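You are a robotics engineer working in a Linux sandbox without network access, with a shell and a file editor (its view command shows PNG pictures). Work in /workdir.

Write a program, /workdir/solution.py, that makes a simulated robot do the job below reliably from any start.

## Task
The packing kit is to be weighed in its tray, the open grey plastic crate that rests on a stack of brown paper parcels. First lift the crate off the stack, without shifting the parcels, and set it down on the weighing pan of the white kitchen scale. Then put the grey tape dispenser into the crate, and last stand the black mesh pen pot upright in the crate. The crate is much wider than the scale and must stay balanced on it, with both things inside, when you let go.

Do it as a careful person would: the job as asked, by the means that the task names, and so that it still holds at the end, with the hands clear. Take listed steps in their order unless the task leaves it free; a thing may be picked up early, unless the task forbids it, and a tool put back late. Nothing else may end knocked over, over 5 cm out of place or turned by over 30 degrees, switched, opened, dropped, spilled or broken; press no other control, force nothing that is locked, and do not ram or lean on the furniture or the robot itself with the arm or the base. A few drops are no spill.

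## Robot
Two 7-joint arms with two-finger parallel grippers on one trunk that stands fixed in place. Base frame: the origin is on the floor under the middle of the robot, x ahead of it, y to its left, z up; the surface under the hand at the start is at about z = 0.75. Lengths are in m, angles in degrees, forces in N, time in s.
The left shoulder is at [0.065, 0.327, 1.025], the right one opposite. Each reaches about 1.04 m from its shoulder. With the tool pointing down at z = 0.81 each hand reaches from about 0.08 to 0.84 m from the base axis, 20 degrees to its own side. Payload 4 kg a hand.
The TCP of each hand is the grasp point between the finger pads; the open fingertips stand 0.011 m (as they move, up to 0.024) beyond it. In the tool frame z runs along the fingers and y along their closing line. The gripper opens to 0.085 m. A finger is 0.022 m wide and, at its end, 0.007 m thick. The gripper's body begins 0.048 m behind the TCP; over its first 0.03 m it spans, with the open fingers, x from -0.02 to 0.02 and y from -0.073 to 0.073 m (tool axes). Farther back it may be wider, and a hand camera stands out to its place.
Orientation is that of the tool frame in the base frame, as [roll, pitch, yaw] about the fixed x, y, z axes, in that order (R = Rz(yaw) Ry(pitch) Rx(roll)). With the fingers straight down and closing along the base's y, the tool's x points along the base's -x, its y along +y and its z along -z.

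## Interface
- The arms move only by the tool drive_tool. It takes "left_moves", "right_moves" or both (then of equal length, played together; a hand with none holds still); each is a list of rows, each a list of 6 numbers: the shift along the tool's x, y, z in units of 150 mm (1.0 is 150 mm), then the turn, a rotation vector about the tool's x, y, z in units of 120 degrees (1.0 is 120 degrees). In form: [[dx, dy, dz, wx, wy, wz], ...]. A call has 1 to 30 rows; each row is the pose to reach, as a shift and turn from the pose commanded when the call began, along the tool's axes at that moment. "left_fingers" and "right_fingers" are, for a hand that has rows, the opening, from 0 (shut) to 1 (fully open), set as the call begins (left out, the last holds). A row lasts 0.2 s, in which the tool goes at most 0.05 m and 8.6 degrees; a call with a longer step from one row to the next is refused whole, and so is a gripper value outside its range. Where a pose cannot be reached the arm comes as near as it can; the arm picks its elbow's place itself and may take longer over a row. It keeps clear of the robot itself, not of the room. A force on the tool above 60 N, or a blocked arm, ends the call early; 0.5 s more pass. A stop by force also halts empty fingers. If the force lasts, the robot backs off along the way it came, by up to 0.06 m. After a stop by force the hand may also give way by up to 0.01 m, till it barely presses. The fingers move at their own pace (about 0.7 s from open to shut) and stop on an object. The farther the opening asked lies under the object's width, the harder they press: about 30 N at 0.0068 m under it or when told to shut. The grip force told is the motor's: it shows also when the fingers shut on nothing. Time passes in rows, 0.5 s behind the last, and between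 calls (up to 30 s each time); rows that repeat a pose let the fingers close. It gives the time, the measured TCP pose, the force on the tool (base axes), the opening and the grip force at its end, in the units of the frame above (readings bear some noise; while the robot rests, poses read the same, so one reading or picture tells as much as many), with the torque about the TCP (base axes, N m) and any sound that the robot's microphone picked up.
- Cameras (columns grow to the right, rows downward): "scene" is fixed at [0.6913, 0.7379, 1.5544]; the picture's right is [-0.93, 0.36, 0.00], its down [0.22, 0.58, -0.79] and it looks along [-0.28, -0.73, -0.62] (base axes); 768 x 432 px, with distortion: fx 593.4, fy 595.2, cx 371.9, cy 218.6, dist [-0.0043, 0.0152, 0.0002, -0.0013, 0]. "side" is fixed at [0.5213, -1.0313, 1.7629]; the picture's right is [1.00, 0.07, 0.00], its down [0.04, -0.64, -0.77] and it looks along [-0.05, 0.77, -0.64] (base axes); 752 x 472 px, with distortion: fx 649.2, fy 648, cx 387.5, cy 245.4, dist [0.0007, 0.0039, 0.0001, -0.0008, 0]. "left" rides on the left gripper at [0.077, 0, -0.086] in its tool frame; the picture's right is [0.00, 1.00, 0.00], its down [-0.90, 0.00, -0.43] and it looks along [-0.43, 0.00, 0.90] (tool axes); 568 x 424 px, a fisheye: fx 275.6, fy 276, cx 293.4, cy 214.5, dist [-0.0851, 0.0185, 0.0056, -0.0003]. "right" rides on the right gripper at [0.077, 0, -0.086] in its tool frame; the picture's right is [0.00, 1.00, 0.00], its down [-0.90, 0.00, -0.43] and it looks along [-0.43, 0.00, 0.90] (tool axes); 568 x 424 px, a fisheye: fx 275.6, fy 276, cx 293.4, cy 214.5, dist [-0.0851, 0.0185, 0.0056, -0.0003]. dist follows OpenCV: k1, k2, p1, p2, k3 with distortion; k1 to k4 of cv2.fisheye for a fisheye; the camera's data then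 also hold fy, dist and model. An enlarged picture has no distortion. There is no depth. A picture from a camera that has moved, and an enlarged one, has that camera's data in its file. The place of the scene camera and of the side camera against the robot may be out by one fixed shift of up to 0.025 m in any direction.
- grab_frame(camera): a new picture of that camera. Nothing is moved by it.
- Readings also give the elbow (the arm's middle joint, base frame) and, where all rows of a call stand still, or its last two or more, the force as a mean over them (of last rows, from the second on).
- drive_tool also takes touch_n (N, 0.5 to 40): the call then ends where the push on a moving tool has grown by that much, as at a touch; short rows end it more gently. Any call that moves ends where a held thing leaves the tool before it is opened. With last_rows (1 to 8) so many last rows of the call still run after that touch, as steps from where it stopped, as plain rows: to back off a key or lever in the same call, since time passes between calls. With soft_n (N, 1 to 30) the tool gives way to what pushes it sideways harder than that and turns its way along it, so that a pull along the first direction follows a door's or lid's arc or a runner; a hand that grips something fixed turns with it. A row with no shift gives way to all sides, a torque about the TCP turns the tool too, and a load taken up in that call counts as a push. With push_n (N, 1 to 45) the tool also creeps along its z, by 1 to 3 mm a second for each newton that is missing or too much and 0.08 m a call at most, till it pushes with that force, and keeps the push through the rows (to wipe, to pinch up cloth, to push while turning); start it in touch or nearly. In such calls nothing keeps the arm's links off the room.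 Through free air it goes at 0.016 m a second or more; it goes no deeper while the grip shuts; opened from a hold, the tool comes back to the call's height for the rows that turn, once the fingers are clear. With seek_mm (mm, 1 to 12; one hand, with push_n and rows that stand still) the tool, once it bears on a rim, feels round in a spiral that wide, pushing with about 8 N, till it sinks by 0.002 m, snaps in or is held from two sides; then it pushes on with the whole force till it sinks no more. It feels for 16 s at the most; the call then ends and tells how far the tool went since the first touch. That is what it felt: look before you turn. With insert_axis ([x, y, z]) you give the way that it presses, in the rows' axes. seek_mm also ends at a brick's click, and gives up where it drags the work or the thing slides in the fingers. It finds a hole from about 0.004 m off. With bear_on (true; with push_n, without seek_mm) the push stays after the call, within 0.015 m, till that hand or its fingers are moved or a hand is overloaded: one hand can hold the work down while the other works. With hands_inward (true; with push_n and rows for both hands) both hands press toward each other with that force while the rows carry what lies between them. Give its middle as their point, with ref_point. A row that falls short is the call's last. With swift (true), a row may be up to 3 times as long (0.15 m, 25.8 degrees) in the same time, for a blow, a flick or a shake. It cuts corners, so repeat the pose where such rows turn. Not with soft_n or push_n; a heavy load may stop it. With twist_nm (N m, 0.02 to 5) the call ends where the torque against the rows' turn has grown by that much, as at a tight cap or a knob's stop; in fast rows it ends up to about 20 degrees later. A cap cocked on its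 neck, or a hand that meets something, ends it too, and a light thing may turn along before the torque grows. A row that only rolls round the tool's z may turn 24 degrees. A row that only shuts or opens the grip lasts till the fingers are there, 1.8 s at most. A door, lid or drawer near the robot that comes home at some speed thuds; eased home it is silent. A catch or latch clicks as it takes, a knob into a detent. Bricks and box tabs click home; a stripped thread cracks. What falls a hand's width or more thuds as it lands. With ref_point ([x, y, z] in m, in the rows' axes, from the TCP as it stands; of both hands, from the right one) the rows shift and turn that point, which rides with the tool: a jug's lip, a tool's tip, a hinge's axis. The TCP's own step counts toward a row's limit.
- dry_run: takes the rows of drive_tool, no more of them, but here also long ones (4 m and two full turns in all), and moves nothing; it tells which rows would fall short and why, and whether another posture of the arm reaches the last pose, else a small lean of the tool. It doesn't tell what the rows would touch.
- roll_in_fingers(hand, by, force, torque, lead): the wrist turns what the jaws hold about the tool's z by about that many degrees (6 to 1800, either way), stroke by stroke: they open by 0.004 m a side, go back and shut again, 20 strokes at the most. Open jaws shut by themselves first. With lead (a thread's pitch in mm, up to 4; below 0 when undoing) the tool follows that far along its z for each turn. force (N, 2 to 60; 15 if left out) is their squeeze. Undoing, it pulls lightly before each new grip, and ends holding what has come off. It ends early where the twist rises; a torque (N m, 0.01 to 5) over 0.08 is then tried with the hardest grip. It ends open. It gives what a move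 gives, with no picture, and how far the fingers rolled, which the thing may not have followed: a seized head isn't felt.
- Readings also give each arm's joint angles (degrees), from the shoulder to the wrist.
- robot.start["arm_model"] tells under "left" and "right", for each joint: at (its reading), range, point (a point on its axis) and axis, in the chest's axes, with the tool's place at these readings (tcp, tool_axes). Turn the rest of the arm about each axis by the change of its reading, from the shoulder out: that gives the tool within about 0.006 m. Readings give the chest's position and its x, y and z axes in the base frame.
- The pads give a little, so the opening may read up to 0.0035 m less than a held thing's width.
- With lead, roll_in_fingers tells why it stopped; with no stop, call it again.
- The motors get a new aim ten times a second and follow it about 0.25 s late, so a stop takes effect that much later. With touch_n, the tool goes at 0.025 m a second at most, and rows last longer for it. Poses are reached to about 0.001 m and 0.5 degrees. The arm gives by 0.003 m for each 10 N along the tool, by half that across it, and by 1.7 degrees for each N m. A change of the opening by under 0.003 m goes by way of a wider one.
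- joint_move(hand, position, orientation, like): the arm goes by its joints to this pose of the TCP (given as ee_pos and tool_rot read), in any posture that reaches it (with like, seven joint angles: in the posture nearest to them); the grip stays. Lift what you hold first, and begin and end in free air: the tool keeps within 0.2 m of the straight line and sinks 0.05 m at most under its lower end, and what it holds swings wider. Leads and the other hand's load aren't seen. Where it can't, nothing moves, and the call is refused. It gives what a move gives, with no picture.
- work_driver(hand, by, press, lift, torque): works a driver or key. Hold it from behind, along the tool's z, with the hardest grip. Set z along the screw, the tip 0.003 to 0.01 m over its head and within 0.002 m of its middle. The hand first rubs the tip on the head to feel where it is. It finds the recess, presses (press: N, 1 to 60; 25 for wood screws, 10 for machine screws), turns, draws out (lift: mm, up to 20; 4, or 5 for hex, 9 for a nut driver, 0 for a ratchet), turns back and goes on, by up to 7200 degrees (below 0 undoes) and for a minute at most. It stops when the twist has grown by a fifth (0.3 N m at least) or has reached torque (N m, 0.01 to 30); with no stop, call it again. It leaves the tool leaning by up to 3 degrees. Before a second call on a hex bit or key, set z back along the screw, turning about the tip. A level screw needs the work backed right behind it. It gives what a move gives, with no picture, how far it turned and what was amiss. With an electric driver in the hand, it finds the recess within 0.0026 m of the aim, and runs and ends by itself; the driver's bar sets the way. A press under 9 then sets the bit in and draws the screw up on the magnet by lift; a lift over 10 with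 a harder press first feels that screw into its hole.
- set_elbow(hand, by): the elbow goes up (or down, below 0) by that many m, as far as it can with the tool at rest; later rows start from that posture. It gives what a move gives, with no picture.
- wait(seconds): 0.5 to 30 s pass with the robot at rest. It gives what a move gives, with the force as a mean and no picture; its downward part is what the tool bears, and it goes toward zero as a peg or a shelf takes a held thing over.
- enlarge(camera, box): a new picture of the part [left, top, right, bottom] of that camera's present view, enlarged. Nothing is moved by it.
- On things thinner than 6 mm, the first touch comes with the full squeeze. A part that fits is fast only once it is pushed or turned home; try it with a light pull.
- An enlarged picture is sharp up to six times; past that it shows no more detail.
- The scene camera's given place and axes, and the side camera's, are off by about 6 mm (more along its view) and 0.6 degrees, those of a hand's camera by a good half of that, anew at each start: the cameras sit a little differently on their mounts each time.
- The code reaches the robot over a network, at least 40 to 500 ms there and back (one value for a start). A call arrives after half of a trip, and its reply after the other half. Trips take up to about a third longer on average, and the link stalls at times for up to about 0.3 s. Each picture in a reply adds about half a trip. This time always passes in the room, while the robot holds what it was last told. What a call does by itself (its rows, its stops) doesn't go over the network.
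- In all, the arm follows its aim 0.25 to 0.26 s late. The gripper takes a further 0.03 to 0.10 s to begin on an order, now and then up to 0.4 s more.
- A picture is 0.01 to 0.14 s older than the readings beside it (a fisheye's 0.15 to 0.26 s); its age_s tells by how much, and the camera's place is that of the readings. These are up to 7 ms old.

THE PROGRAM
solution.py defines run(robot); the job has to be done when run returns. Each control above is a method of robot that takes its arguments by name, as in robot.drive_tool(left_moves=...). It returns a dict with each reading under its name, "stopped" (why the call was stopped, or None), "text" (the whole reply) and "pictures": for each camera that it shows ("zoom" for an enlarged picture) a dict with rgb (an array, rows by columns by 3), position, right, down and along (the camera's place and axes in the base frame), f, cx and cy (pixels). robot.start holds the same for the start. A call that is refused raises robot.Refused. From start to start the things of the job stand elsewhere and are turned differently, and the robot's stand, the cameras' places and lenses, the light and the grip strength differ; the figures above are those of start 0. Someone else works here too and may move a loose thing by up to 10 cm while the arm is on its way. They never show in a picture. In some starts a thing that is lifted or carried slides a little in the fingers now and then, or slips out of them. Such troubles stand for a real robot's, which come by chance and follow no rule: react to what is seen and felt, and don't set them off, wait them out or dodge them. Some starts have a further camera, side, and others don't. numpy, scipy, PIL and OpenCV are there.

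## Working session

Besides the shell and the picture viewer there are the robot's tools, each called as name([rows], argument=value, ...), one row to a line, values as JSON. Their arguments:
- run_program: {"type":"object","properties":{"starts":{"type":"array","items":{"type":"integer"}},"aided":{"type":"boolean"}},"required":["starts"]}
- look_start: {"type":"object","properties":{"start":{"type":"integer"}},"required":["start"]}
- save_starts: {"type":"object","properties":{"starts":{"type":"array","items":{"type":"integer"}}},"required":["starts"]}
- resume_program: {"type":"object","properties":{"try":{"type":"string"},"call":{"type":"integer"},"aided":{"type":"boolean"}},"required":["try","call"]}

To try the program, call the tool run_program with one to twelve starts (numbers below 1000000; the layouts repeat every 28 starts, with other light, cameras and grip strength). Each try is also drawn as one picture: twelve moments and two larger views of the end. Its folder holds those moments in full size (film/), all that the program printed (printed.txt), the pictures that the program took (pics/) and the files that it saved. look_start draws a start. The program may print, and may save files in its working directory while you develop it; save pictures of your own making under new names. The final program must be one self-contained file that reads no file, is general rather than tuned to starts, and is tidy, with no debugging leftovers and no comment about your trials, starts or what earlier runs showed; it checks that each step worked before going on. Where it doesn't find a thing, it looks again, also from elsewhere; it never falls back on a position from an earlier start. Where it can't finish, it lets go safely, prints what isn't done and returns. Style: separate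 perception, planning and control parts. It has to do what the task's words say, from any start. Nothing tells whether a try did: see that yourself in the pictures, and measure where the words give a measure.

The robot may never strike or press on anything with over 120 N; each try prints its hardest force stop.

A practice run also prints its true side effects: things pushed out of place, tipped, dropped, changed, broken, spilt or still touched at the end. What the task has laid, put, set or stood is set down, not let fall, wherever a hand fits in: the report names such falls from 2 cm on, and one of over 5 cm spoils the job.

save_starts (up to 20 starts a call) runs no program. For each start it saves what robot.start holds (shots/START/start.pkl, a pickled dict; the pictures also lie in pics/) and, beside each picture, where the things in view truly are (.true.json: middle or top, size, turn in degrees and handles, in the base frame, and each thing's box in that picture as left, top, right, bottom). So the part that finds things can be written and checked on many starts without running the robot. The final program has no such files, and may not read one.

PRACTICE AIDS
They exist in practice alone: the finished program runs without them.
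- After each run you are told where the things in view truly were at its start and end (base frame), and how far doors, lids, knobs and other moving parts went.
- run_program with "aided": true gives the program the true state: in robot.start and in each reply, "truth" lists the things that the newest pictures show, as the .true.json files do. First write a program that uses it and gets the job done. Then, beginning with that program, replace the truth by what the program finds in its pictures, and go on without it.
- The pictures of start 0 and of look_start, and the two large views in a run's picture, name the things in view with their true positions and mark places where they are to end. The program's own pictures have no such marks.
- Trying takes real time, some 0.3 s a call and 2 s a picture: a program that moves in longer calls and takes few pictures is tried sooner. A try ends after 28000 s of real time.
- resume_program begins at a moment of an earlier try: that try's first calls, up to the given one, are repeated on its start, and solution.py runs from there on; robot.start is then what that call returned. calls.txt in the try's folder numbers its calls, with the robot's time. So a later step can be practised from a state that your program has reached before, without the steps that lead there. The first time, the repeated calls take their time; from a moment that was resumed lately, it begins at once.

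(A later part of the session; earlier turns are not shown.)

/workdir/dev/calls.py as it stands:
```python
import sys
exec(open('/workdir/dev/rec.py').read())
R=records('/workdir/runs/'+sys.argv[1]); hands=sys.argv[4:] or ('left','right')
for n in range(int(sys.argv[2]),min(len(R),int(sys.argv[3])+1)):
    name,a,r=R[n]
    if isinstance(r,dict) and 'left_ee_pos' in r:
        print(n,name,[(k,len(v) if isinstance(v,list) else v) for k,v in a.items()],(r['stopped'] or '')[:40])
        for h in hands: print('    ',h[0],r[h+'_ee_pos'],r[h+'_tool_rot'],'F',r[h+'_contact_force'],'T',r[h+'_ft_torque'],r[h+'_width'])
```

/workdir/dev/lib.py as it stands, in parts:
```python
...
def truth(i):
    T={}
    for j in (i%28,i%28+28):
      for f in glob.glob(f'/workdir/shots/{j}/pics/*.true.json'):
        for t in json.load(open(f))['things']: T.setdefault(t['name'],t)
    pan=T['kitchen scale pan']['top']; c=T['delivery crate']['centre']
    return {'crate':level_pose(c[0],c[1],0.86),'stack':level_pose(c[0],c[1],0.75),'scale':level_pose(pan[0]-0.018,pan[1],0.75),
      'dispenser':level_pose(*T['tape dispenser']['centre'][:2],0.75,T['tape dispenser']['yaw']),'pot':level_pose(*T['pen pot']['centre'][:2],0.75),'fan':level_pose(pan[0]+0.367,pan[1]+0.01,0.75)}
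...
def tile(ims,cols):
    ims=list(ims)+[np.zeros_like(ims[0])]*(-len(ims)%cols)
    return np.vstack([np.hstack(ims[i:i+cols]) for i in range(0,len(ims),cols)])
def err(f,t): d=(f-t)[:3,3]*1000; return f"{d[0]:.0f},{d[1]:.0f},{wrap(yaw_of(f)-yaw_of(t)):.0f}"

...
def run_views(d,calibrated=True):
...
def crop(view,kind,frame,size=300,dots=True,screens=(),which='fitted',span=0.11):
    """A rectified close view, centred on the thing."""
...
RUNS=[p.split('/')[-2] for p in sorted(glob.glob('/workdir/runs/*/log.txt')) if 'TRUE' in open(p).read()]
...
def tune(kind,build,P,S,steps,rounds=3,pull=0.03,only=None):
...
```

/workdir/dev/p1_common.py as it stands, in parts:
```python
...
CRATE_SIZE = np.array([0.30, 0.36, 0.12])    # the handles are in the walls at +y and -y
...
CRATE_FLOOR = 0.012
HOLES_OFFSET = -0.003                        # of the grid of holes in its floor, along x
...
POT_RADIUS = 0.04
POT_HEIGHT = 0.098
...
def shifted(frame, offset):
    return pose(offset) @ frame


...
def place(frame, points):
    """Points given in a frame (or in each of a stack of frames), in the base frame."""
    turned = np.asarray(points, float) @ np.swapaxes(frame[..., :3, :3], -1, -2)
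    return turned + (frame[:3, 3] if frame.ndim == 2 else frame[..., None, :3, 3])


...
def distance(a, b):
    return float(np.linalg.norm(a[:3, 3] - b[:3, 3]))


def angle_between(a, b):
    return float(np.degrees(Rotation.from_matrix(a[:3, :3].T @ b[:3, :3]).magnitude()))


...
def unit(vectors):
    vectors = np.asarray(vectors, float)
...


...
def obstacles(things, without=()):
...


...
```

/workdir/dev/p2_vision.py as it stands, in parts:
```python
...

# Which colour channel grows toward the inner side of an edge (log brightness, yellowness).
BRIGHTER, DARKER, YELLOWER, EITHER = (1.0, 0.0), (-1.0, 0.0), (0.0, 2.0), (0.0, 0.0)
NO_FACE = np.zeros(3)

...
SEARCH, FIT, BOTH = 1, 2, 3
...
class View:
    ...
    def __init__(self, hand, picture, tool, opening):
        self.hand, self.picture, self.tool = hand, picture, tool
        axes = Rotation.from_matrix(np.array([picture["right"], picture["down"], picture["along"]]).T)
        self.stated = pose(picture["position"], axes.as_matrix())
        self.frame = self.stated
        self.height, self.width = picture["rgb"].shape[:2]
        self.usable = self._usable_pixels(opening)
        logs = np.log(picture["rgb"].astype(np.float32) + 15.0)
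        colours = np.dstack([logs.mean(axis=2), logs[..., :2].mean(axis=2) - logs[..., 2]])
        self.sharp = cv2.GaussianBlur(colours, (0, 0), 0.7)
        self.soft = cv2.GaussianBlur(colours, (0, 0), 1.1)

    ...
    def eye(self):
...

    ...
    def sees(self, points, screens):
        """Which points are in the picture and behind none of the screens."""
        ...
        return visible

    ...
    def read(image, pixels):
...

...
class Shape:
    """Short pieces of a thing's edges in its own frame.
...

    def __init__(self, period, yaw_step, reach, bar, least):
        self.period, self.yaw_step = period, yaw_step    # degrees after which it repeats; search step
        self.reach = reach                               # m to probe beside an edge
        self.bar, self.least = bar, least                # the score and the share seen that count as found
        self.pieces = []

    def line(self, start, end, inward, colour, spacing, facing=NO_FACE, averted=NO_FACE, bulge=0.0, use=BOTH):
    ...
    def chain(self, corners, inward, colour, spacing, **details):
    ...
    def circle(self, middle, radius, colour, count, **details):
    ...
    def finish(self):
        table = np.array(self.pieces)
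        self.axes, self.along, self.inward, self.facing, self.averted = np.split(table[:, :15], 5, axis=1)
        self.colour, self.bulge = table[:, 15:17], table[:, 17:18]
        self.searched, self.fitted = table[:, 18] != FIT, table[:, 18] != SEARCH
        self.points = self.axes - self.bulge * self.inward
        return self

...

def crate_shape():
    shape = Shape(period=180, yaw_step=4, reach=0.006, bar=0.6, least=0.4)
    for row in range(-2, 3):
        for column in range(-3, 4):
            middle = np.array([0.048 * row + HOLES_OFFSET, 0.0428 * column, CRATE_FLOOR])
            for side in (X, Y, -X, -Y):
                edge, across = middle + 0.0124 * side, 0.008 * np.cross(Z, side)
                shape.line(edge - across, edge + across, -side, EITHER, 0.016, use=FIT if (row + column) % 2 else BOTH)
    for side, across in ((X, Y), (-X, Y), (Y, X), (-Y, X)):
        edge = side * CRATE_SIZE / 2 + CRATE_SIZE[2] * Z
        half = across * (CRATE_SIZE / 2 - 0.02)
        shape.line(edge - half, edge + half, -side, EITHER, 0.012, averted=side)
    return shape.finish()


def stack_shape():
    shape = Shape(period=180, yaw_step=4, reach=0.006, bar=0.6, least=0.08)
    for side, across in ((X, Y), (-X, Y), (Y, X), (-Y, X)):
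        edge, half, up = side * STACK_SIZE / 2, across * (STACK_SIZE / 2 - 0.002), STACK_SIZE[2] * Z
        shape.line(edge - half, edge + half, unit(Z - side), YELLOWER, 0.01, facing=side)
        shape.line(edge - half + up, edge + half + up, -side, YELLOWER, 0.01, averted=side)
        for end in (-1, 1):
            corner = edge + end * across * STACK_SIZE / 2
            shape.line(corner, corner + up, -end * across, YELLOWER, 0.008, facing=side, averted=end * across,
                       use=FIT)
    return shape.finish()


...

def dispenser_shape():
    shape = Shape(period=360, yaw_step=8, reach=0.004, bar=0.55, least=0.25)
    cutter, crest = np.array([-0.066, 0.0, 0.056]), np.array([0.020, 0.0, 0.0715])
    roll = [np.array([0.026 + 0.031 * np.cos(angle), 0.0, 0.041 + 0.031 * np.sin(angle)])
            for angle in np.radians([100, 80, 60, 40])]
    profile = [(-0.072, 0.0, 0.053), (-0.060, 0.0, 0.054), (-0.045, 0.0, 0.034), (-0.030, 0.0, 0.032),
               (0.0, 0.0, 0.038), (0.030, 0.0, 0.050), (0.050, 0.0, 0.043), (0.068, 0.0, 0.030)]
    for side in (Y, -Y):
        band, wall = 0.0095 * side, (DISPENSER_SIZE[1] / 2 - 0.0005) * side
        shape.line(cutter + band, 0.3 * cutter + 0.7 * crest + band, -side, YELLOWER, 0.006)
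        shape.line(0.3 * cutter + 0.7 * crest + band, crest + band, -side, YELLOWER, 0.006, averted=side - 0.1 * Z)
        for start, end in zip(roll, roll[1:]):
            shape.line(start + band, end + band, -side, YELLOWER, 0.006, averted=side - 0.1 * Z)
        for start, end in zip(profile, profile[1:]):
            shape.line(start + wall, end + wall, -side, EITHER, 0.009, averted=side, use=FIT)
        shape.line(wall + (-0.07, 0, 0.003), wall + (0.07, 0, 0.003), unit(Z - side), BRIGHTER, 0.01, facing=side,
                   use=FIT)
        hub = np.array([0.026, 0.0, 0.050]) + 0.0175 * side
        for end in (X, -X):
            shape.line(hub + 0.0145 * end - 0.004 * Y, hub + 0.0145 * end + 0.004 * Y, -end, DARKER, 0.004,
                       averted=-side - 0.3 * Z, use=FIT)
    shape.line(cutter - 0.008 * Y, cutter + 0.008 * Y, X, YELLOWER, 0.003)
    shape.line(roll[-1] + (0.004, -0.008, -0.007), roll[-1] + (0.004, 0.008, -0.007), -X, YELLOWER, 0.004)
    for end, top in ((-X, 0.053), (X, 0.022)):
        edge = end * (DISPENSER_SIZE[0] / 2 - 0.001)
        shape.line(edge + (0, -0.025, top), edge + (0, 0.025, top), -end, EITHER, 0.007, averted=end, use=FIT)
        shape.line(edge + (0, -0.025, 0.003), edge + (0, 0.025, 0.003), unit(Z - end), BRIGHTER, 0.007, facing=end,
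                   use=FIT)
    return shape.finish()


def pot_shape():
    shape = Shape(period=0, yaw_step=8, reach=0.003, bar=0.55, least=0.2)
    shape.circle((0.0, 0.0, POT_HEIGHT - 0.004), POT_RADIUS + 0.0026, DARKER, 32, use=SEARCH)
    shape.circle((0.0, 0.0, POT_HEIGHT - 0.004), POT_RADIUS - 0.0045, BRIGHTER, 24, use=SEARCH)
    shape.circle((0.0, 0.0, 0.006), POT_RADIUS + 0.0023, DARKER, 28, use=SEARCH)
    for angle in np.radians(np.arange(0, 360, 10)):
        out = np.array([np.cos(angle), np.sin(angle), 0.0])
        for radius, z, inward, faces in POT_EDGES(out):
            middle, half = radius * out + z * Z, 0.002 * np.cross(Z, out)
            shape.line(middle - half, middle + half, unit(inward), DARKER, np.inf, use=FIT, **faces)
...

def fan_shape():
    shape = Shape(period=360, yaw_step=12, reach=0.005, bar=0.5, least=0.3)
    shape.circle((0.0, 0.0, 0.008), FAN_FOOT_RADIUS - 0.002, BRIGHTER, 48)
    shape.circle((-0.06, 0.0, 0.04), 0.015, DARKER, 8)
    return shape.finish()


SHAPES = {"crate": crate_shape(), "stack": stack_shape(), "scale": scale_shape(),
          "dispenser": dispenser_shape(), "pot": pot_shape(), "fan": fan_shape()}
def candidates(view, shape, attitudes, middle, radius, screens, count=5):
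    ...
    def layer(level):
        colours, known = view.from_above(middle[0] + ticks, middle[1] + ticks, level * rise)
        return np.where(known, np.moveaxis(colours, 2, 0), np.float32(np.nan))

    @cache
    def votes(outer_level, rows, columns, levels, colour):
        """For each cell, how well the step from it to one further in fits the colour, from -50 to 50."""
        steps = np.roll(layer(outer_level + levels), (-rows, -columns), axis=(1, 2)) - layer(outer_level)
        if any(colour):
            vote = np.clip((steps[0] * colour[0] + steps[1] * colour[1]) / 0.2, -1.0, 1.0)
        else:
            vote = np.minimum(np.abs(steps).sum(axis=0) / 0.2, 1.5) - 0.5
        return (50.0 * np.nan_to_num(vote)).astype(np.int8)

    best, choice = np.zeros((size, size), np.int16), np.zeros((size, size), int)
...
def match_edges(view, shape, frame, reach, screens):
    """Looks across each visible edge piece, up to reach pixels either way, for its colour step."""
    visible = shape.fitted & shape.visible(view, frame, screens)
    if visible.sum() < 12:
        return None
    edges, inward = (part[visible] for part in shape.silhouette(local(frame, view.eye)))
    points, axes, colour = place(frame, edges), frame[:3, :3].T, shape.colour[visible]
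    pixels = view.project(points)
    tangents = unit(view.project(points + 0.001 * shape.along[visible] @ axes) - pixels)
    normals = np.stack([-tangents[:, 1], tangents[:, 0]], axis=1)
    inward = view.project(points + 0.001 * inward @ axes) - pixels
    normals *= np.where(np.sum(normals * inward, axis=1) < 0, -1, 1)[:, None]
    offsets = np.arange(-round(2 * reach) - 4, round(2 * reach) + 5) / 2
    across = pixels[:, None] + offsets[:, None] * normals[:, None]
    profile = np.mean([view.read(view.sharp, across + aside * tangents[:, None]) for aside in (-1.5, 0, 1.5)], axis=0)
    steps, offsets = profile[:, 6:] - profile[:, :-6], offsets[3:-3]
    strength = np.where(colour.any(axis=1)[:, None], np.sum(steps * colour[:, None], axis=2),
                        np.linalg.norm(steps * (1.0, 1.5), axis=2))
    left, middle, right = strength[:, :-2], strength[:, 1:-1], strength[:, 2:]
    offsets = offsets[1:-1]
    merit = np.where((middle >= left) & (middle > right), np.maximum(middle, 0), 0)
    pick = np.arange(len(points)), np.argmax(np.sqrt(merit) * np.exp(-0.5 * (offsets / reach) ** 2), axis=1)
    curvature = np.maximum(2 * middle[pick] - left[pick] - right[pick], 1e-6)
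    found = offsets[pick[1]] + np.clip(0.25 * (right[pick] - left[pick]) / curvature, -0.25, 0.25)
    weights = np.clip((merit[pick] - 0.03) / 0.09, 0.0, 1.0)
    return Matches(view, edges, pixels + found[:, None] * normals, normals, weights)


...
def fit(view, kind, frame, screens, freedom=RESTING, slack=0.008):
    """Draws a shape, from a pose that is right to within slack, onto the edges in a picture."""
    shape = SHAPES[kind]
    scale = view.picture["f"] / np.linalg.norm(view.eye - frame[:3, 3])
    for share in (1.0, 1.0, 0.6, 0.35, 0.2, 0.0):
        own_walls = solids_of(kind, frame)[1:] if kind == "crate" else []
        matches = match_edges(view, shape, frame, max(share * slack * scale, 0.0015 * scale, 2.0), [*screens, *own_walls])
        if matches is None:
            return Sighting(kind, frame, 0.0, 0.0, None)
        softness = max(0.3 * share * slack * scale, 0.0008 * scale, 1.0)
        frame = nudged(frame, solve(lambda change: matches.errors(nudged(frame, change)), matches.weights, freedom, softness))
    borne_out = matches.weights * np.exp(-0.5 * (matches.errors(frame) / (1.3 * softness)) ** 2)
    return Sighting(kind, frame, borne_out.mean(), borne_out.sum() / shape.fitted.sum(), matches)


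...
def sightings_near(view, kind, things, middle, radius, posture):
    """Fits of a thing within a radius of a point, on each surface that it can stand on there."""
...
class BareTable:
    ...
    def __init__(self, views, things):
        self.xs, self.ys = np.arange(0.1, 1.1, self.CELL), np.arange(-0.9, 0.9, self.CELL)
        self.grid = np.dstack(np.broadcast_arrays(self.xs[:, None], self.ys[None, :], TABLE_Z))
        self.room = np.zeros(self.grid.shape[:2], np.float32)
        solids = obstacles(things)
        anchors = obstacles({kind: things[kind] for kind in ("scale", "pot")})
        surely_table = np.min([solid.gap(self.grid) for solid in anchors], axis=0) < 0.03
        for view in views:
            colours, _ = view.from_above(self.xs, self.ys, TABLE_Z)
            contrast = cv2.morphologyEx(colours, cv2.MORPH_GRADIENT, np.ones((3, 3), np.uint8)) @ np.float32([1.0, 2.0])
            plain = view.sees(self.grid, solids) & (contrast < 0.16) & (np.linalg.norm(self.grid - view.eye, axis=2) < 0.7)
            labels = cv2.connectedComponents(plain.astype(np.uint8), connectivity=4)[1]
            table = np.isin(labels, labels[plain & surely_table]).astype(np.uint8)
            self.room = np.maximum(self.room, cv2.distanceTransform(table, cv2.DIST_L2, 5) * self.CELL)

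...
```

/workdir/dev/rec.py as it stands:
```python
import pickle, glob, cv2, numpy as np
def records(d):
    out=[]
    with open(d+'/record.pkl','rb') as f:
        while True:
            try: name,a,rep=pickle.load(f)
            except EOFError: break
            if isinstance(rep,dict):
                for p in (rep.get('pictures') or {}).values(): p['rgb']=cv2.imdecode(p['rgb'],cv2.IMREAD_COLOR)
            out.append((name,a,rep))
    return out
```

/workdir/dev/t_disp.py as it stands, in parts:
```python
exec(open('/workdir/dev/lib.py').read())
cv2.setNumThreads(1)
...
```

View /workdir/dev/s1.png

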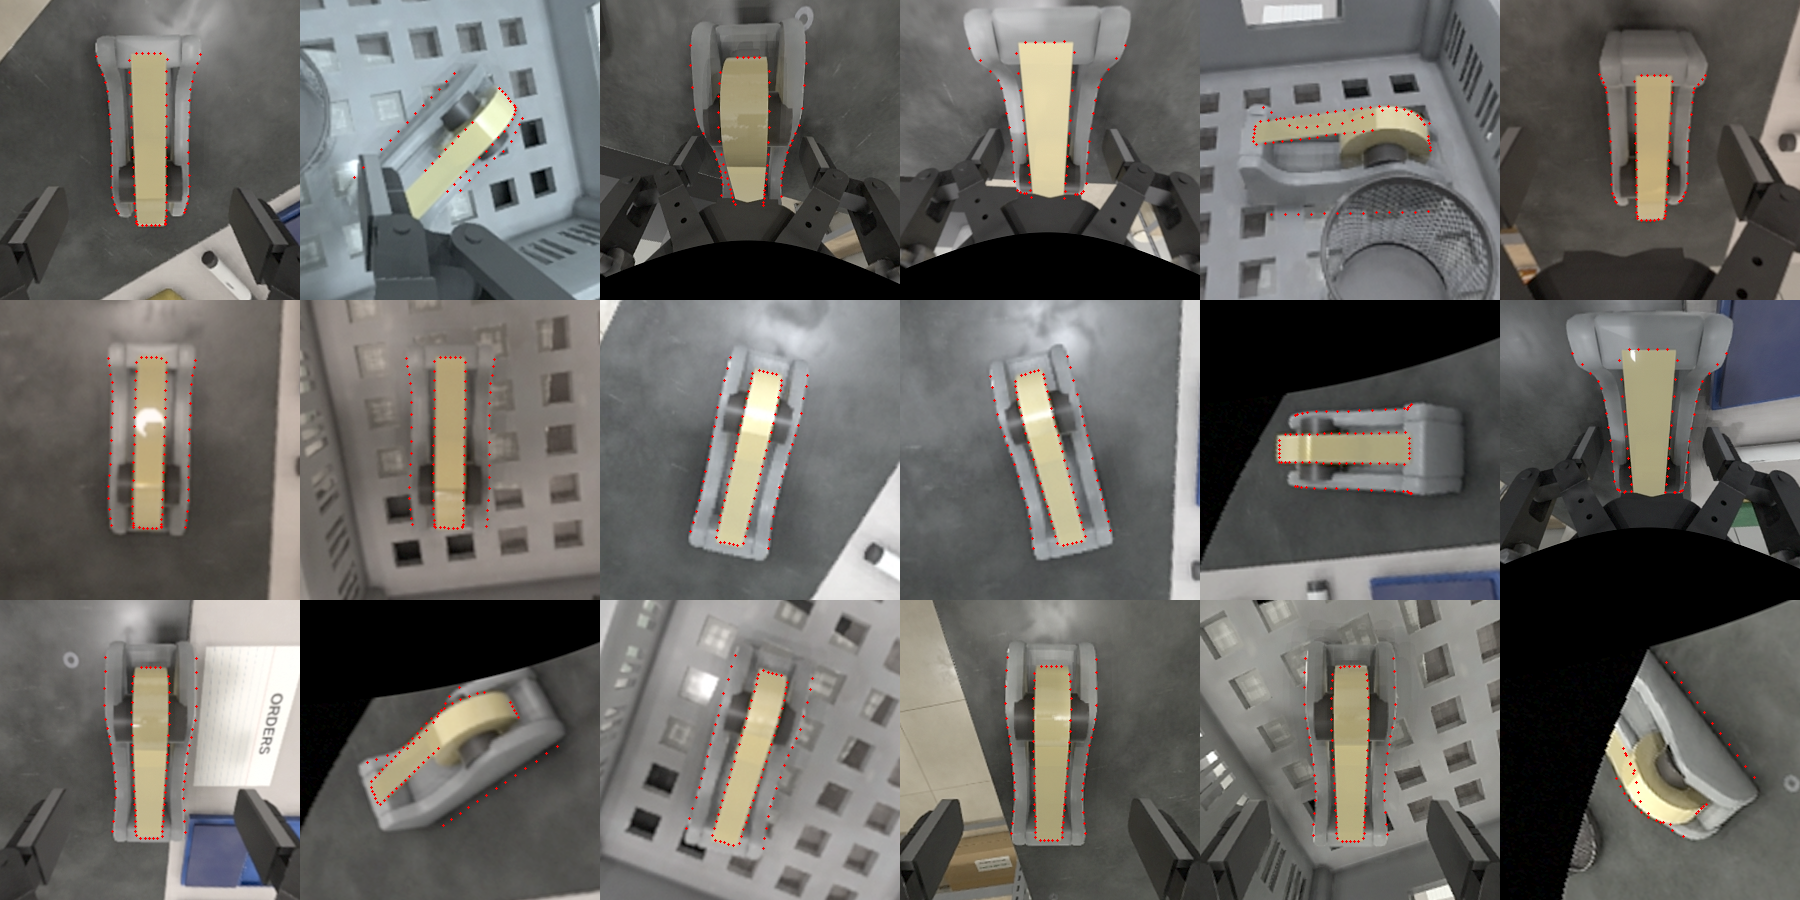

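```bash
cd /workdir/dev; python3 - <<'EOF'
p='/workdir/dev/p2_vision.py'; s=open(p).read()
def swap(a,b,new):
    global s
    s=s[:s.index(a)]+new+s[s.index(b):]
swap('def crate_shape','def stack_shape','''def crate_shape():
    shape = Shape(period=180, yaw_step=4, reach=0.006, bar=0.65, least=0.3)
    for row in range(-2, 3):
        for column in range(-3, 4):
            middle = np.array([0.048 * row + HOLES_OFFSET, 0.0429 * column, CRATE_FLOOR])
            for side in (X, Y, -X, -Y):
                edge, half = middle + 0.0124 * side, 0.008 * np.cross(Z, side)
                shape.line(edge - half, edge + half, -side, EITHER, np.inf, averted=-side - 0.2 * Z,
                           use=FIT if (row + column) % 2 else BOTH)
    for side, across in ((X, Y), (-X, Y), (Y, X), (-Y, X)):
        half = across * (CRATE_SIZE / 2 - 0.02)
        rim, foot = side * CRATE_SIZE / 2 + CRATE_SIZE[2] * Z, side * (CRATE_SIZE / 2 - 0.001) + 0.003 * Z
        shape.line(rim - half, rim + half, -side - Z, EITHER, 0.012, averted=side)
        shape.line(foot - half, foot + half, Z - side, EITHER, 0.012, facing=side, use=FIT)
    return shape.finish()


''')
swap('def dispenser_shape','def fan_shape','''def dispenser_shape():
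    """Mainly the yellowish tape, from the cutter over the roll; then the grey body's outline."""
    shape = Shape(period=360, yaw_step=8, reach=0.004, bar=0.62, least=0.3)
    cutter, hub, radius = np.array([-0.066, 0.0, 0.061]), np.array([0.023, 0.0, 0.042]), 0.0345
    roll = [hub + radius * np.array([np.cos(angle), 0.0, np.sin(angle)]) for angle in np.radians([100, 80, 60, 40, 20])]
    profile = np.array([(-0.068, 0.0, 0.056), (-0.058, 0.0, 0.047), (-0.045, 0.0, 0.032), (-0.030, 0.0, 0.030),
                        (0.0, 0.0, 0.036), (0.030, 0.0, 0.050), (0.050, 0.0, 0.042), (0.066, 0.0, 0.031)])
    for side in (Y, -Y):
        band, beside_roll = 0.010 * side, 0.4 * cutter + 0.6 * roll[0]
        shape.line(cutter + band, beside_roll + band, -side, YELLOWER, 0.006)
        shape.line(beside_roll + band, roll[0] + band, -side, YELLOWER, 0.006, averted=side - 0.2 * Z)
        for start, end in zip(roll, roll[1:]):
            shape.line(start + band, end + band, -side, YELLOWER, 0.006, facing=unit(start + end - 2 * hub),
                       averted=side - 0.1 * Z)
        shape.chain(profile + 0.026 * side, -side - Z, EITHER, 0.012, averted=side - 0.1 * Z, bulge=0.003, use=FIT)
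        foot = 0.028 * side + 0.003 * Z
        shape.line(foot - 0.065 * X, foot + 0.065 * X, Z - side, EITHER, 0.015, facing=side - 0.1 * Z, use=FIT)
    shape.line(cutter - 0.008 * Y, cutter + 0.008 * Y, X, YELLOWER, 0.003)
    shape.line(hub - 0.008 * Y, hub + 0.008 * Y, -X - 0.3 * Z, YELLOWER, 0.003, bulge=radius)
    return shape.finish()


def pot_shape():
    """The dark bands round its mouth and its foot."""
    shape = Shape(period=0, yaw_step=8, reach=0.003, bar=0.58, least=0.2)
    shape.circle((0.0, 0.0, POT_HEIGHT - 0.004), POT_RADIUS + 0.0026, DARKER, 32, use=SEARCH)
    shape.circle((0.0, 0.0, POT_HEIGHT - 0.004), POT_RADIUS - 0.0045, BRIGHTER, 24, use=SEARCH)
    shape.circle((0.0, 0.0, 0.006), POT_RADIUS + 0.0023, DARKER, 28, use=SEARCH)
    for angle in np.radians(np.arange(0, 360, 10)):
        out = np.array([np.cos(angle), np.sin(angle), 0.0])
        half = 0.002 * np.cross(Z, out)
        for radius, z, inward, face in ((0.0403, 0.097, -out - Z, -out), (0.0408, 0.091, Z - out, out),
                                        (0.0380, 0.095, out - Z, out), (0.0383, 0.090, out + Z, -out),
                                        (0.0400, 0.000, Z - out, out), (0.0400, 0.009, -out - Z, -out)):
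            edge = radius * out + z * Z
            shape.line(edge - half, edge + half, inward, DARKER, np.inf, facing=face, use=FIT)
    return shape.finish()


''')
s=s.replace("softness = max(0.3 * share * slack * scale, 0.0008 * scale, 1.0)","softness = max(0.3 * share * slack * scale, 0.001 * scale, 1.0)").replace("0.0015 * scale, 2.0)","0.002 * scale, 2.0)")
open(p,'w').write(s)
EOF
cat > t_dist.py <<'EOF'
exec(open('/workdir/dev/lib.py').read())
cv2.setNumThreads(1)
# scores at the true pose, and best false score in a wide search
for kind in sys.argv[1:]:
    T=[];F=[];t0=time.time();miss=[]
    for d in RUNS:
        V=run_views(d); seen=[]
        for v in V:
            if any(distance(v.frame,s)<0.05 and angle_between(v.frame,s)<20 for s in seen): continue
            seen.append(v.frame)
            if len(seen)>11: break
            K=dict(v.known); f=v.true.get(kind); st=truth(int(d.split('start')[1])); K['stack']=st['stack']; K['fan']=st['fan']
            if kind in('fan','stack'): f=st[kind]
            g=K.get(kind)
            S=list(sightings_near(v,kind,K,v.eye+0.15*v.frame[:3,2],0.5,np.eye(4)))
            S=[s for s in S if s.seen>=SHAPES[kind].least]
            good=[s for s in S if g is not None and distance(s.frame,g)<0.02]; bad=[s for s in S if s not in good] if False else [s for s in S if g is None or distance(s.frame,g)>=0.02]
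            if bad: b=max(bad,key=lambda s:s.score); F.append((round(b.score,2),round(b.seen,2),d[4:],v.call,np.round(b.frame[:3,3],2).tolist()))
            if f is not None and v.sees(place(f,SHAPES[kind].points),obstacles(K,without=(kind,))).mean()>0.7 and distance(v.frame,f)<0.65:
                s=fit(v,kind,f,obstacles(K,without=(kind,)),slack=0.004)
                T.append((round(s.score,2),round(s.seen,2),d[4:],v.call,round(distance(v.frame,f),2),err(s.frame,f),'found' if good else 'MISSED'))
    T.sort(); F.sort(reverse=True); c=lambda x:str(x).replace('np.float64','').replace("'",'').replace(', ',',')
    print(kind,len(T),f'{time.time()-t0:.0f}s','quartiles',np.percentile([t[0] for t in T],[10,25,50,75]),'missed',sum(t[-1]=='MISSED' for t in T)); print(' low',c(T[:10])); print(' missed',c([t for t in T if t[-1]=='MISSED'][-6:])); print(' false',c(F[:8]),flush=True)
EOF
python3 t_dist.py dispenser > /tmp/a.txt 2>&1 & python3 t_dist.py pot fan > /tmp/b.txt 2>&1; wait; cat /tmp/a.txt /tmp/b.txt
```

```text
dispenser 27 296s quartiles [0.71  0.77  0.85  0.885] missed 1
 low [((0.49),(0.33),start14,35,0.59,4,-5,-6,found),((0.68),(0.4),start12,35,0.57,-2,1,-2,found),((0.71),(0.45),start1,3,0.64,1,1,5,found),((0.71),(0.45),start4,28,0.36,-1,-2,3,found),((0.74),(0.37),start22,14,0.13,1,-2,1,found),((0.75),(0.62),start22,3,0.54,1,4,1,found),((0.77),(0.45),start13,68,0.55,3,-3,2,found),((0.77),(0.48),start1,0,0.58,-0,-3,4,found),((0.78),(0.49),start4,3,0.57,1,2,-1,found),((0.81),(0.5),start0,14,0.14,-1,-0,0,found)]
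 missed [((0.87),(0.33),start0,48,0.51,3,-0,-0,MISSED)]
 false [((0.77),(0.37),start1,6,[0.72,0.36,0.75]),((0.77),(0.31),start12,6,[0.72,0.34,0.75]),((0.74),(0.37),start12,0,[0.67,-0.6,0.75]),((0.73),(0.46),start23,0,[0.67,-0.6,0.75]),((0.73),(0.37),start0,6,[0.68,0.29,0.75]),((0.71),(0.5),start14,35,[0.42,-0.54,0.75]),((0.69),(0.41),start14,0,[0.68,-0.6,0.75]),((0.68),(0.34),start14,6,[0.72,0.34,0.75])]
pot 18 137s quartiles [0.727  0.7475 0.815  0.8475] missed 0
 low [((0.63),(0.26),start4,28,0.28,-2,-3,-0,found),((0.72),(0.36),start21,19,0.41,1,0,0,found),((0.73),(0.3),start4,16,0.28,-2,-3,-0,found),((0.73),(0.31),start23,5,0.51,-1,1,-0,found),((0.74),(0.27),start4,19,0.22,-2,-4,0,found),((0.77),(0.39),start4,3,0.48,1,0,-0,found),((0.78),(0.39),start1,3,0.49,1,-0,-0,found),((0.8),(0.32),start1,25,0.28,-1,-0,-0,found),((0.81),(0.33),start1,13,0.28,-0,0,-0,found),((0.82),(0.34),start14,6,0.56,1,1,-0,found)]
 missed []
 false [((0.55),(0.28),start21,39,[0.84,-0.4,0.75]),((0.54),(0.27),start4,41,[0.75,-0.36,0.75]),((0.53),(0.27),start0,46,[0.69,-0.42,0.75]),((0.51),(0.26),start4,45,[0.84,-0.52,0.75]),((0.51),(0.25),start22,38,[0.74,-0.41,0.75]),((0.49),(0.25),start12,21,[0.88,-0.52,0.75]),((0.48),(0.24),start14,21,[0.78,-0.57,0.75]),((0.46),(0.23),start4,43,[0.77,-0.42,0.75])]
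fan 11 29s quartiles [0.36  0.49  0.59  0.635] missed 0
 low [((0.32),(0.32),start1,16,0.31,1,1,-2,found),((0.36),(0.36),start1,13,0.38,3,-1,0,found),((0.43),(0.43),start1,25,0.35,2,-2,-4,found),((0.55),(0.44),start4,16,0.35,5,-1,-4,found),((0.58),(0.58),start14,3,0.59,5,1,0,found),((0.59),(0.59),start22,3,0.59,6,0,2,found),((0.63),(0.63),start1,3,0.59,5,-0,2,found),((0.63),(0.63),start4,3,0.6,4,-1,2,found),((0.64),(0.64),start21,3,0.59,8,-1,2,found),((0.67),(0.67),start0,3,0.59,4,-1,2,found)]
 missed []
 false [((0.5),(0.4),start21,39,[0.7,-0.34,0.75]),((0.5),(0.37),start12,35,[0.64,-0.57,0.75]),((0.47),(0.35),start0,3,[0.59,-0.61,0.75]),((0.47),(0.33),start22,26,[0.81,-0.55,0.75]),((0.47),(0.31),start12,38,[0.18,-0.78,0.75]),((0.46),(0.46),start1,25,[0.86,-0.37,0.75]),((0.46),(0.31),start21,11,[0.68,-0.66,0.75]),((0.45),(0.45),start0,46,[0.59,-0.39,0.75])]
```

```bash
cd /workdir/dev; python3 - <<'EOF'
exec(open('/workdir/dev/lib.py').read())
ims=[]
for d,cs in (('009_start1',(3,13,16)),('009_start4',(0,3,16)),('009_start21',(3,)),('009_start23',(5,)),('009_start0',(0,3))):
    V=run_views(d); f=truth(int(d.split('start')[1]))['fan']
    for c in cs:
        v=max([v for v in V if v.call==c],key=lambda v:v.sees(place(f,SHAPES['fan'].points),[]).mean())
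        ims.append(crop(v,'fan',f,360,span=0.15))
cv2.imwrite('s1.png',tile(ims,5))
EOF
```

```text
(no output)
```

View /workdir/dev/s1.png

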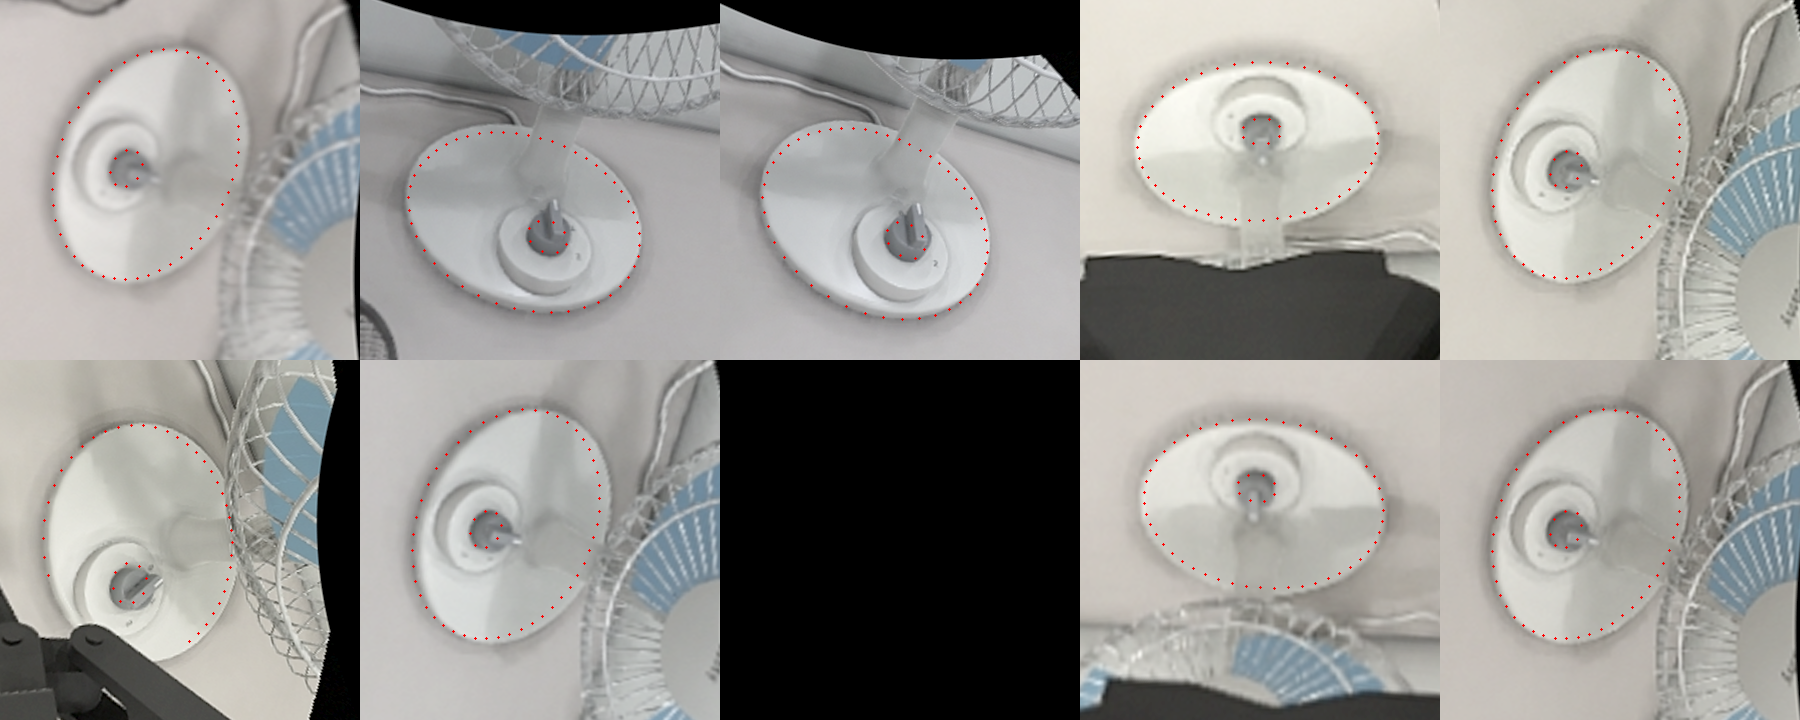

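```bash
cd /workdir/dev; python3 - <<'EOF'
p='/workdir/dev/p2_vision.py'; s=open(p).read()
def rep(a,b):
    global s
    assert a in s,a
    s=s.replace(a,b)
rep('''# Which colour channel grows toward the inner side of an edge (log brightness, yellowness).
BRIGHTER, DARKER, YELLOWER, EITHER = (1.0, 0.0), (-1.0, 0.0), (0.0, 2.0), (0.0, 0.0)
''','''# Pictures are read as log brightness, yellowness and redness. Which grows toward an edge's inner side:
BRIGHTER, DARKER, YELLOWER, EITHER = (1.0, 0.0, 0.0), (-1.0, 0.0, 0.0), (0.0, 2.0, 0.0), (0.0, 0.0, 0.0)
''')
rep('''        logs = np.log(picture["rgb"].astype(np.float32) + 15.0)
        colours = np.dstack([logs.mean(axis=2), logs[..., :2].mean(axis=2) - logs[..., 2]])
''','''        red, green, blue = np.moveaxis(np.log(picture["rgb"].astype(np.float32) + 15.0), 2, 0)
        colours = np.dstack([(red + green + blue) / 3, (red + green) / 2 - blue, red - green])
''')
rep('''    def __init__(self, period, yaw_step, reach, bar, least):''','''    def __init__(self, period, yaw_step, reach, bar, least, foreign=(0.0, 0.0, 0.0)):''')
rep('''        self.pieces = []
''','''        self.foreign = np.float32(foreign)               # how much a step in each channel speaks against it
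        self.pieces = []
''')
rep('''        self.colour, self.bulge = table[:, 15:17], table[:, 17:18]
        self.searched, self.fitted = table[:, 18] != FIT, table[:, 18] != SEARCH
''','''        self.colour, self.bulge = table[:, 15:18], table[:, 18:19]
        self.searched, self.fitted = table[:, 19] != FIT, table[:, 19] != SEARCH
''')
rep('''        return np.where(known, np.moveaxis(colours, 2, 0), np.float32(np.nan))
''','''        return np.where(known[..., None], colours, np.float32(np.nan))
''')
rep('''(-rows, -columns), axis=(1, 2)) - layer(outer_level)
        if any(colour):
            vote = np.clip((steps[0] * colour[0] + steps[1] * colour[1]) / 0.2, -1.0, 1.0)
        else:
            vote = np.minimum(np.abs(steps).sum(axis=0) / 0.2, 1.5) - 0.5
        return (50.0 * np.nan_to_num(vote)).astype(np.int8)
''','''(-rows, -columns), axis=(0, 1)) - layer(outer_level)
        if any(colour):
            vote = steps @ np.float32(colour) - np.abs(steps) @ shape.foreign
        else:
            vote = np.abs(steps) @ np.float32([1.0, 1.0, 0.0]) - 0.1
        return np.nan_to_num(np.clip(250.0 * vote, -50.0, 50.0)).astype(np.int8)
''')
rep('''                        np.linalg.norm(steps * (1.0, 1.5), axis=2))
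''','''                        np.linalg.norm(steps * (1.0, 1.5, 0.0), axis=2)) - np.abs(steps) @ shape.foreign
''')
rep("np.float32([1.0, 2.0])","np.float32([1.0, 2.0, 2.0])")
rep("bar=0.62, least=0.3)","bar=0.62, least=0.3, foreign=(0.0, 0.0, 3.0))")
open(p,'w').write(s)
EOF
cat > t_fan.py <<'EOF'
exec(open('/workdir/dev/lib.py').read())
cv2.setNumThreads(1)
def build(P):
    shape = Shape(period=360, yaw_step=12, reach=0.005, bar=0.5, least=0.3, foreign=(0,P['f']*100,P['f']*100))
    a=np.radians(np.arange(75,286,7.5)); rim=np.stack([P['R']*np.cos(a),P['R']*np.sin(a),0*a+P['z']],1)
    for s,e in zip(rim,rim[1:]): shape.line(s,e,np.cross(Z,e-s),BRIGHTER,np.inf)
    shape.circle((P['dx'],0,P['dz']),P['dr'],DARKER,12)
    return shape.finish()
S=[]
for d in RUNS:
    f=shifted(truth(int(d.split('start')[1]))['fan'],(0.004,0,0)); seen=[]
    for v in run_views(d):
        scr=obstacles(v.known)
        if v.sees(place(f,SHAPES['fan'].points),scr).mean()>0.7 and distance(v.frame,f)<0.7 and not any(distance(v.frame,g)<0.05 for g in seen) and len(seen)<4: seen.append(v.frame); del v.soft; S.append((v,f,scr))
print(len(S))
P=dict(R=.103,z=.008,dx=-.06,dz=.04,dr=.015,f=0.005)
P=tune('fan',build,P,S,(0.002,0.001),pull=0.005,only=['R','z','dx','dz','dr'])
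print(sorted(round(float(fit(v,'fan',f,scr).score),2) for v,f,scr in S))
EOF
python3 t_fan.py & python3 t_dist.py dispenser; wait
```

```text
28
start 0.6289
0.002 0.7068 {'R': 0.107, 'z': 0.01, 'dx': -0.06, 'dz': 0.044, 'dr': 0.015, 'f': 0.005}
0.001 0.7366 {'R': 0.106, 'z': 0.011, 'dx': -0.059, 'dz': 0.044, 'dr': 0.015, 'f': 0.005}
[0.52, 0.58, 0.6, 0.63, 0.65, 0.69, 0.69, 0.72, 0.74, 0.75, 0.75, 0.78, 0.78, 0.78, 0.79, 0.8, 0.82, 0.83, 0.83, 0.83, 0.84, 0.84, 0.84, 0.84, 0.84, 0.85, 0.85, 0.85]
dispenser 27 299s quartiles [0.706 0.755 0.85  0.89 ] missed 3
 low [((0.51),(0.34),start14,35,0.59,5,-6,-5,MISSED),((0.67),(0.4),start12,35,0.57,-3,2,-2,found),((0.7),(0.44),start1,3,0.64,1,1,5,found),((0.71),(0.45),start4,28,0.36,-1,-2,2,found),((0.72),(0.36),start22,14,0.13,1,-2,1,found),((0.72),(0.59),start22,3,0.54,1,4,1,found),((0.74),(0.47),start4,3,0.57,1,2,-2,found),((0.77),(0.45),start13,68,0.55,3,-0,3,found),((0.79),(0.48),start0,14,0.14,-2,-1,0,found),((0.79),(0.5),start1,0,0.58,0,-2,4,found)]
 missed [((0.51),(0.34),start14,35,0.59,5,-6,-5,MISSED),((0.83),(0.47),start12,41,0.14,1,-1,-0,MISSED),((0.89),(0.33),start0,48,0.51,3,-1,-0,MISSED)]
 false [((0.71),(0.58),start13,3,[0.48,-0.56,0.75]),((0.7),(0.49),start14,35,[0.42,-0.55,0.75]),((0.69),(0.51),start13,68,[0.48,-0.57,0.75]),((0.67),(0.46),start21,3,[0.52,-0.51,0.75]),((0.64),(0.38),start14,3,[0.43,-0.55,0.75]),((0.63),(0.4),start12,0,[0.38,-0.54,0.75]),((0.63),(0.39),start21,0,[0.52,-0.51,0.75]),((0.63),(0.34),start21,11,[0.21,-0.77,0.75])]
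```

```bash
cd /workdir; python3 dev/calls.py 008_start12 45 53 right | grep -v "^[0-9]" | cut -c1-110;  python3 dev/calls.py 008_start12 23 29 | grep -v "^[0-9]" | cut -c1-110; python3 dev/calls.py 008_start12 66 70 left | grep -v "^[0-9]"| cut -c1-110; python3 - <<'EOF'
exec(open('/workdir/dev/rec.py').read())
R=records('/workdir/runs/008_start12'); t=R[45][2]['text']; print([l for l in R[44][2]['text'].splitlines() if 'mean' in l or 'force' in l]); print(R[44][2].keys())
EOF
```

```text
     r [0.5189, -0.139, 0.8221] [-180.0, 0.0, 135.0] F [-0.2, -0.6, -6.3] T [-0.01, -0.01, 0.01] 0.0579
     r [0.5188, -0.1392, 0.8111] [-180.0, 0.0, 135.1] F [0.4, 0.0, -5.1] T [-0.02, -0.01, 0.02] 0.0579
     r [0.519, -0.1391, 0.8111] [180.0, 0.0, 135.0] F [-0.5, -0.2, -6.3] T [0.0, -0.02, -0.02] 0.0579
     r [0.5188, -0.1396, 0.8111] [180.0, 0.0, 135.0] F [0.8, 0.6, -2.9] T [-0.02, 0.0, 0.11] 0.0579
     r [0.5186, -0.14, 0.8112] [180.0, 0.0, 135.1] F [-0.6, -1.1, -2.8] T [-0.17, -0.08, -0.07] 0.0579
     r [0.5188, -0.1398, 0.8112] [179.9, 0.0, 135.1] F [0.0, 0.7, -1.0] T [0.1, 0.21, -0.01] 0.0579
     r [0.5188, -0.1398, 0.8112] [180.0, 0.0, 135.0] F [0.6, -0.1, 0.3] T [-0.01, 0.07, -0.23] 0.0579
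     r [0.5187, -0.1398, 0.8112] [180.0, 0.0, 135.0] F [0.0, 0.4, 1.0] T [0.0, 0.0, 0.0] 0.0784
     r [0.5193, -0.1397, 0.8851] [180.0, 0.0, 135.0] F [-0.6, -0.7, 0.4] T [0.0, -0.01, 0.0] 0.0784
     l [0.5201, 0.0681, 0.8925] [180.0, -9.5, -168.3] F [1.1, 1.9, -3.7] T [-0.15, 0.04, 0.18] 0.0099
     r [0.5901, -0.2751, 0.8922] [-179.9, 10.7, -168.3] F [-1.4, -1.5, -4.0] T [0.15, -0.02, 0.17] 0.0102
     l [0.5194, 0.069, 0.8853] [179.8, -9.6, -168.1] F [0.5, 1.1, -3.3] T [-0.12, 0.16, 0.35] 0.0099
     r [0.5912, -0.2734, 0.8858] [-179.8, 10.6, -168.0] F [-0.6, -1.1, -3.6] T [-0.05, 0.05, -0.08] 0.0102
     l [0.5193, 0.069, 0.8857] [179.7, -9.4, -168.1] F [1.1, 0.0, -3.3] T [0.06, 0.08, 0.25] 0.0099
     r [0.5912, -0.2735, 0.8856] [179.9, 10.7, -167.9] F [-1.2, 0.2, -3.0] T [-0.17, 0.1, 0.18] 0.0102
     l [0.5195, 0.069, 0.8854] [179.7, -9.5, -168.1] F [1.3, 0.2, -0.7] T [-0.11, 0.21, 0.21] 0.0099
     r [0.591, -0.2736, 0.8853] [179.8, 10.6, -167.9] F [-0.5, 0.1, -0.5] T [-0.1, 0.46, 0.11] 0.0102
     l [0.5193, 0.069, 0.8851] [179.7, -9.6, -168.1] F [1.4, -0.2, -2.0] T [-0.04, 0.34, 0.27] 0.0099
     r [0.5908, -0.2735, 0.8847] [179.8, 10.6, -167.9] F [0.0, -0.1, 0.4] T [-0.16, 0.55, 0.06] 0.0102
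     l [0.5192, 0.0687, 0.8842] [179.6, -8.9, -168.1] F [0.5, -0.2, -0.9] T [-0.02, 0.01, 0.01] 0.0309
     r [0.5906, -0.2735, 0.8847] [179.9, 10.6, -167.9] F [0.1, 0.4, 0.6] T [0.01, 0.0, -0.01] 0.0303
     l [0.5264, 0.0692, 0.9345] [179.6, -8.9, -168.1] F [0.3, -0.4, 0.5] T [0.0, 0.0, -0.02] 0.0304
     r [0.5809, -0.2751, 0.9343] [179.7, 11.4, -168.0] F [0.0, -0.2, 0.5] T [-0.03, -0.01, 0.01] 0.0303
     l [0.536, -0.0537, 0.8863] [179.7, -29.6, 0.4] F [-1.1, -0.4, -0.9] T [-0.07, 0.0, 0.0] 0.0077
     l [0.5352, -0.0524, 0.8741] [179.7, -29.6, 0.4] F [-0.8, -0.2, 0.9] T [-0.02, 0.05, -0.03] 0.0077
     l [0.5352, -0.0524, 0.8741] [179.7, -29.6, 0.4] F [-0.1, 0.5, 0.3] T [-0.04, 0.0, 0.04] 0.0077
     l [0.5362, -0.0528, 0.8741] [179.7, -29.6, 0.4] F [-0.1, 0.5, 0.0] T [-0.05, 0.0, -0.03] 0.0278
     l [0.4978, -0.0529, 0.9396] [179.7, -29.6, 0.4] F [0.2, -0.3, 0.5] T [0.0, -0.04, 0.0] 0.0278
['left_contact_force: [0.1, 0.9, -0.4]', 'left_mean force: [-0.1, -0.11, 0.15]', 'left_grip_force: 0.1', 'right_contact_force: [0.2, 0.2, -5.5]', 'right_mean force: [0.02, -0.07, -6.27]', 'right_grip_force: 40.6']
dict_keys(['stopped', 'text', 'time_s', 'left_ee_pos', 'left_tool_rot', 'left_contact_force', 'left_mean force', 'left_ft_torque', 'left_width', 'left_grip_force', 'left_joint angles', 'left_elbow', 'right_ee_pos', 'right_tool_rot', 'right_contact_force', 'right_mean force', 'right_ft_torque', 'right_width', 'right_grip_force', 'right_joint angles', 'right_elbow', "right joints allow a turn about the tool's z of", 'chest position', 'chest axes', 'truth', 'pictures'])
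```

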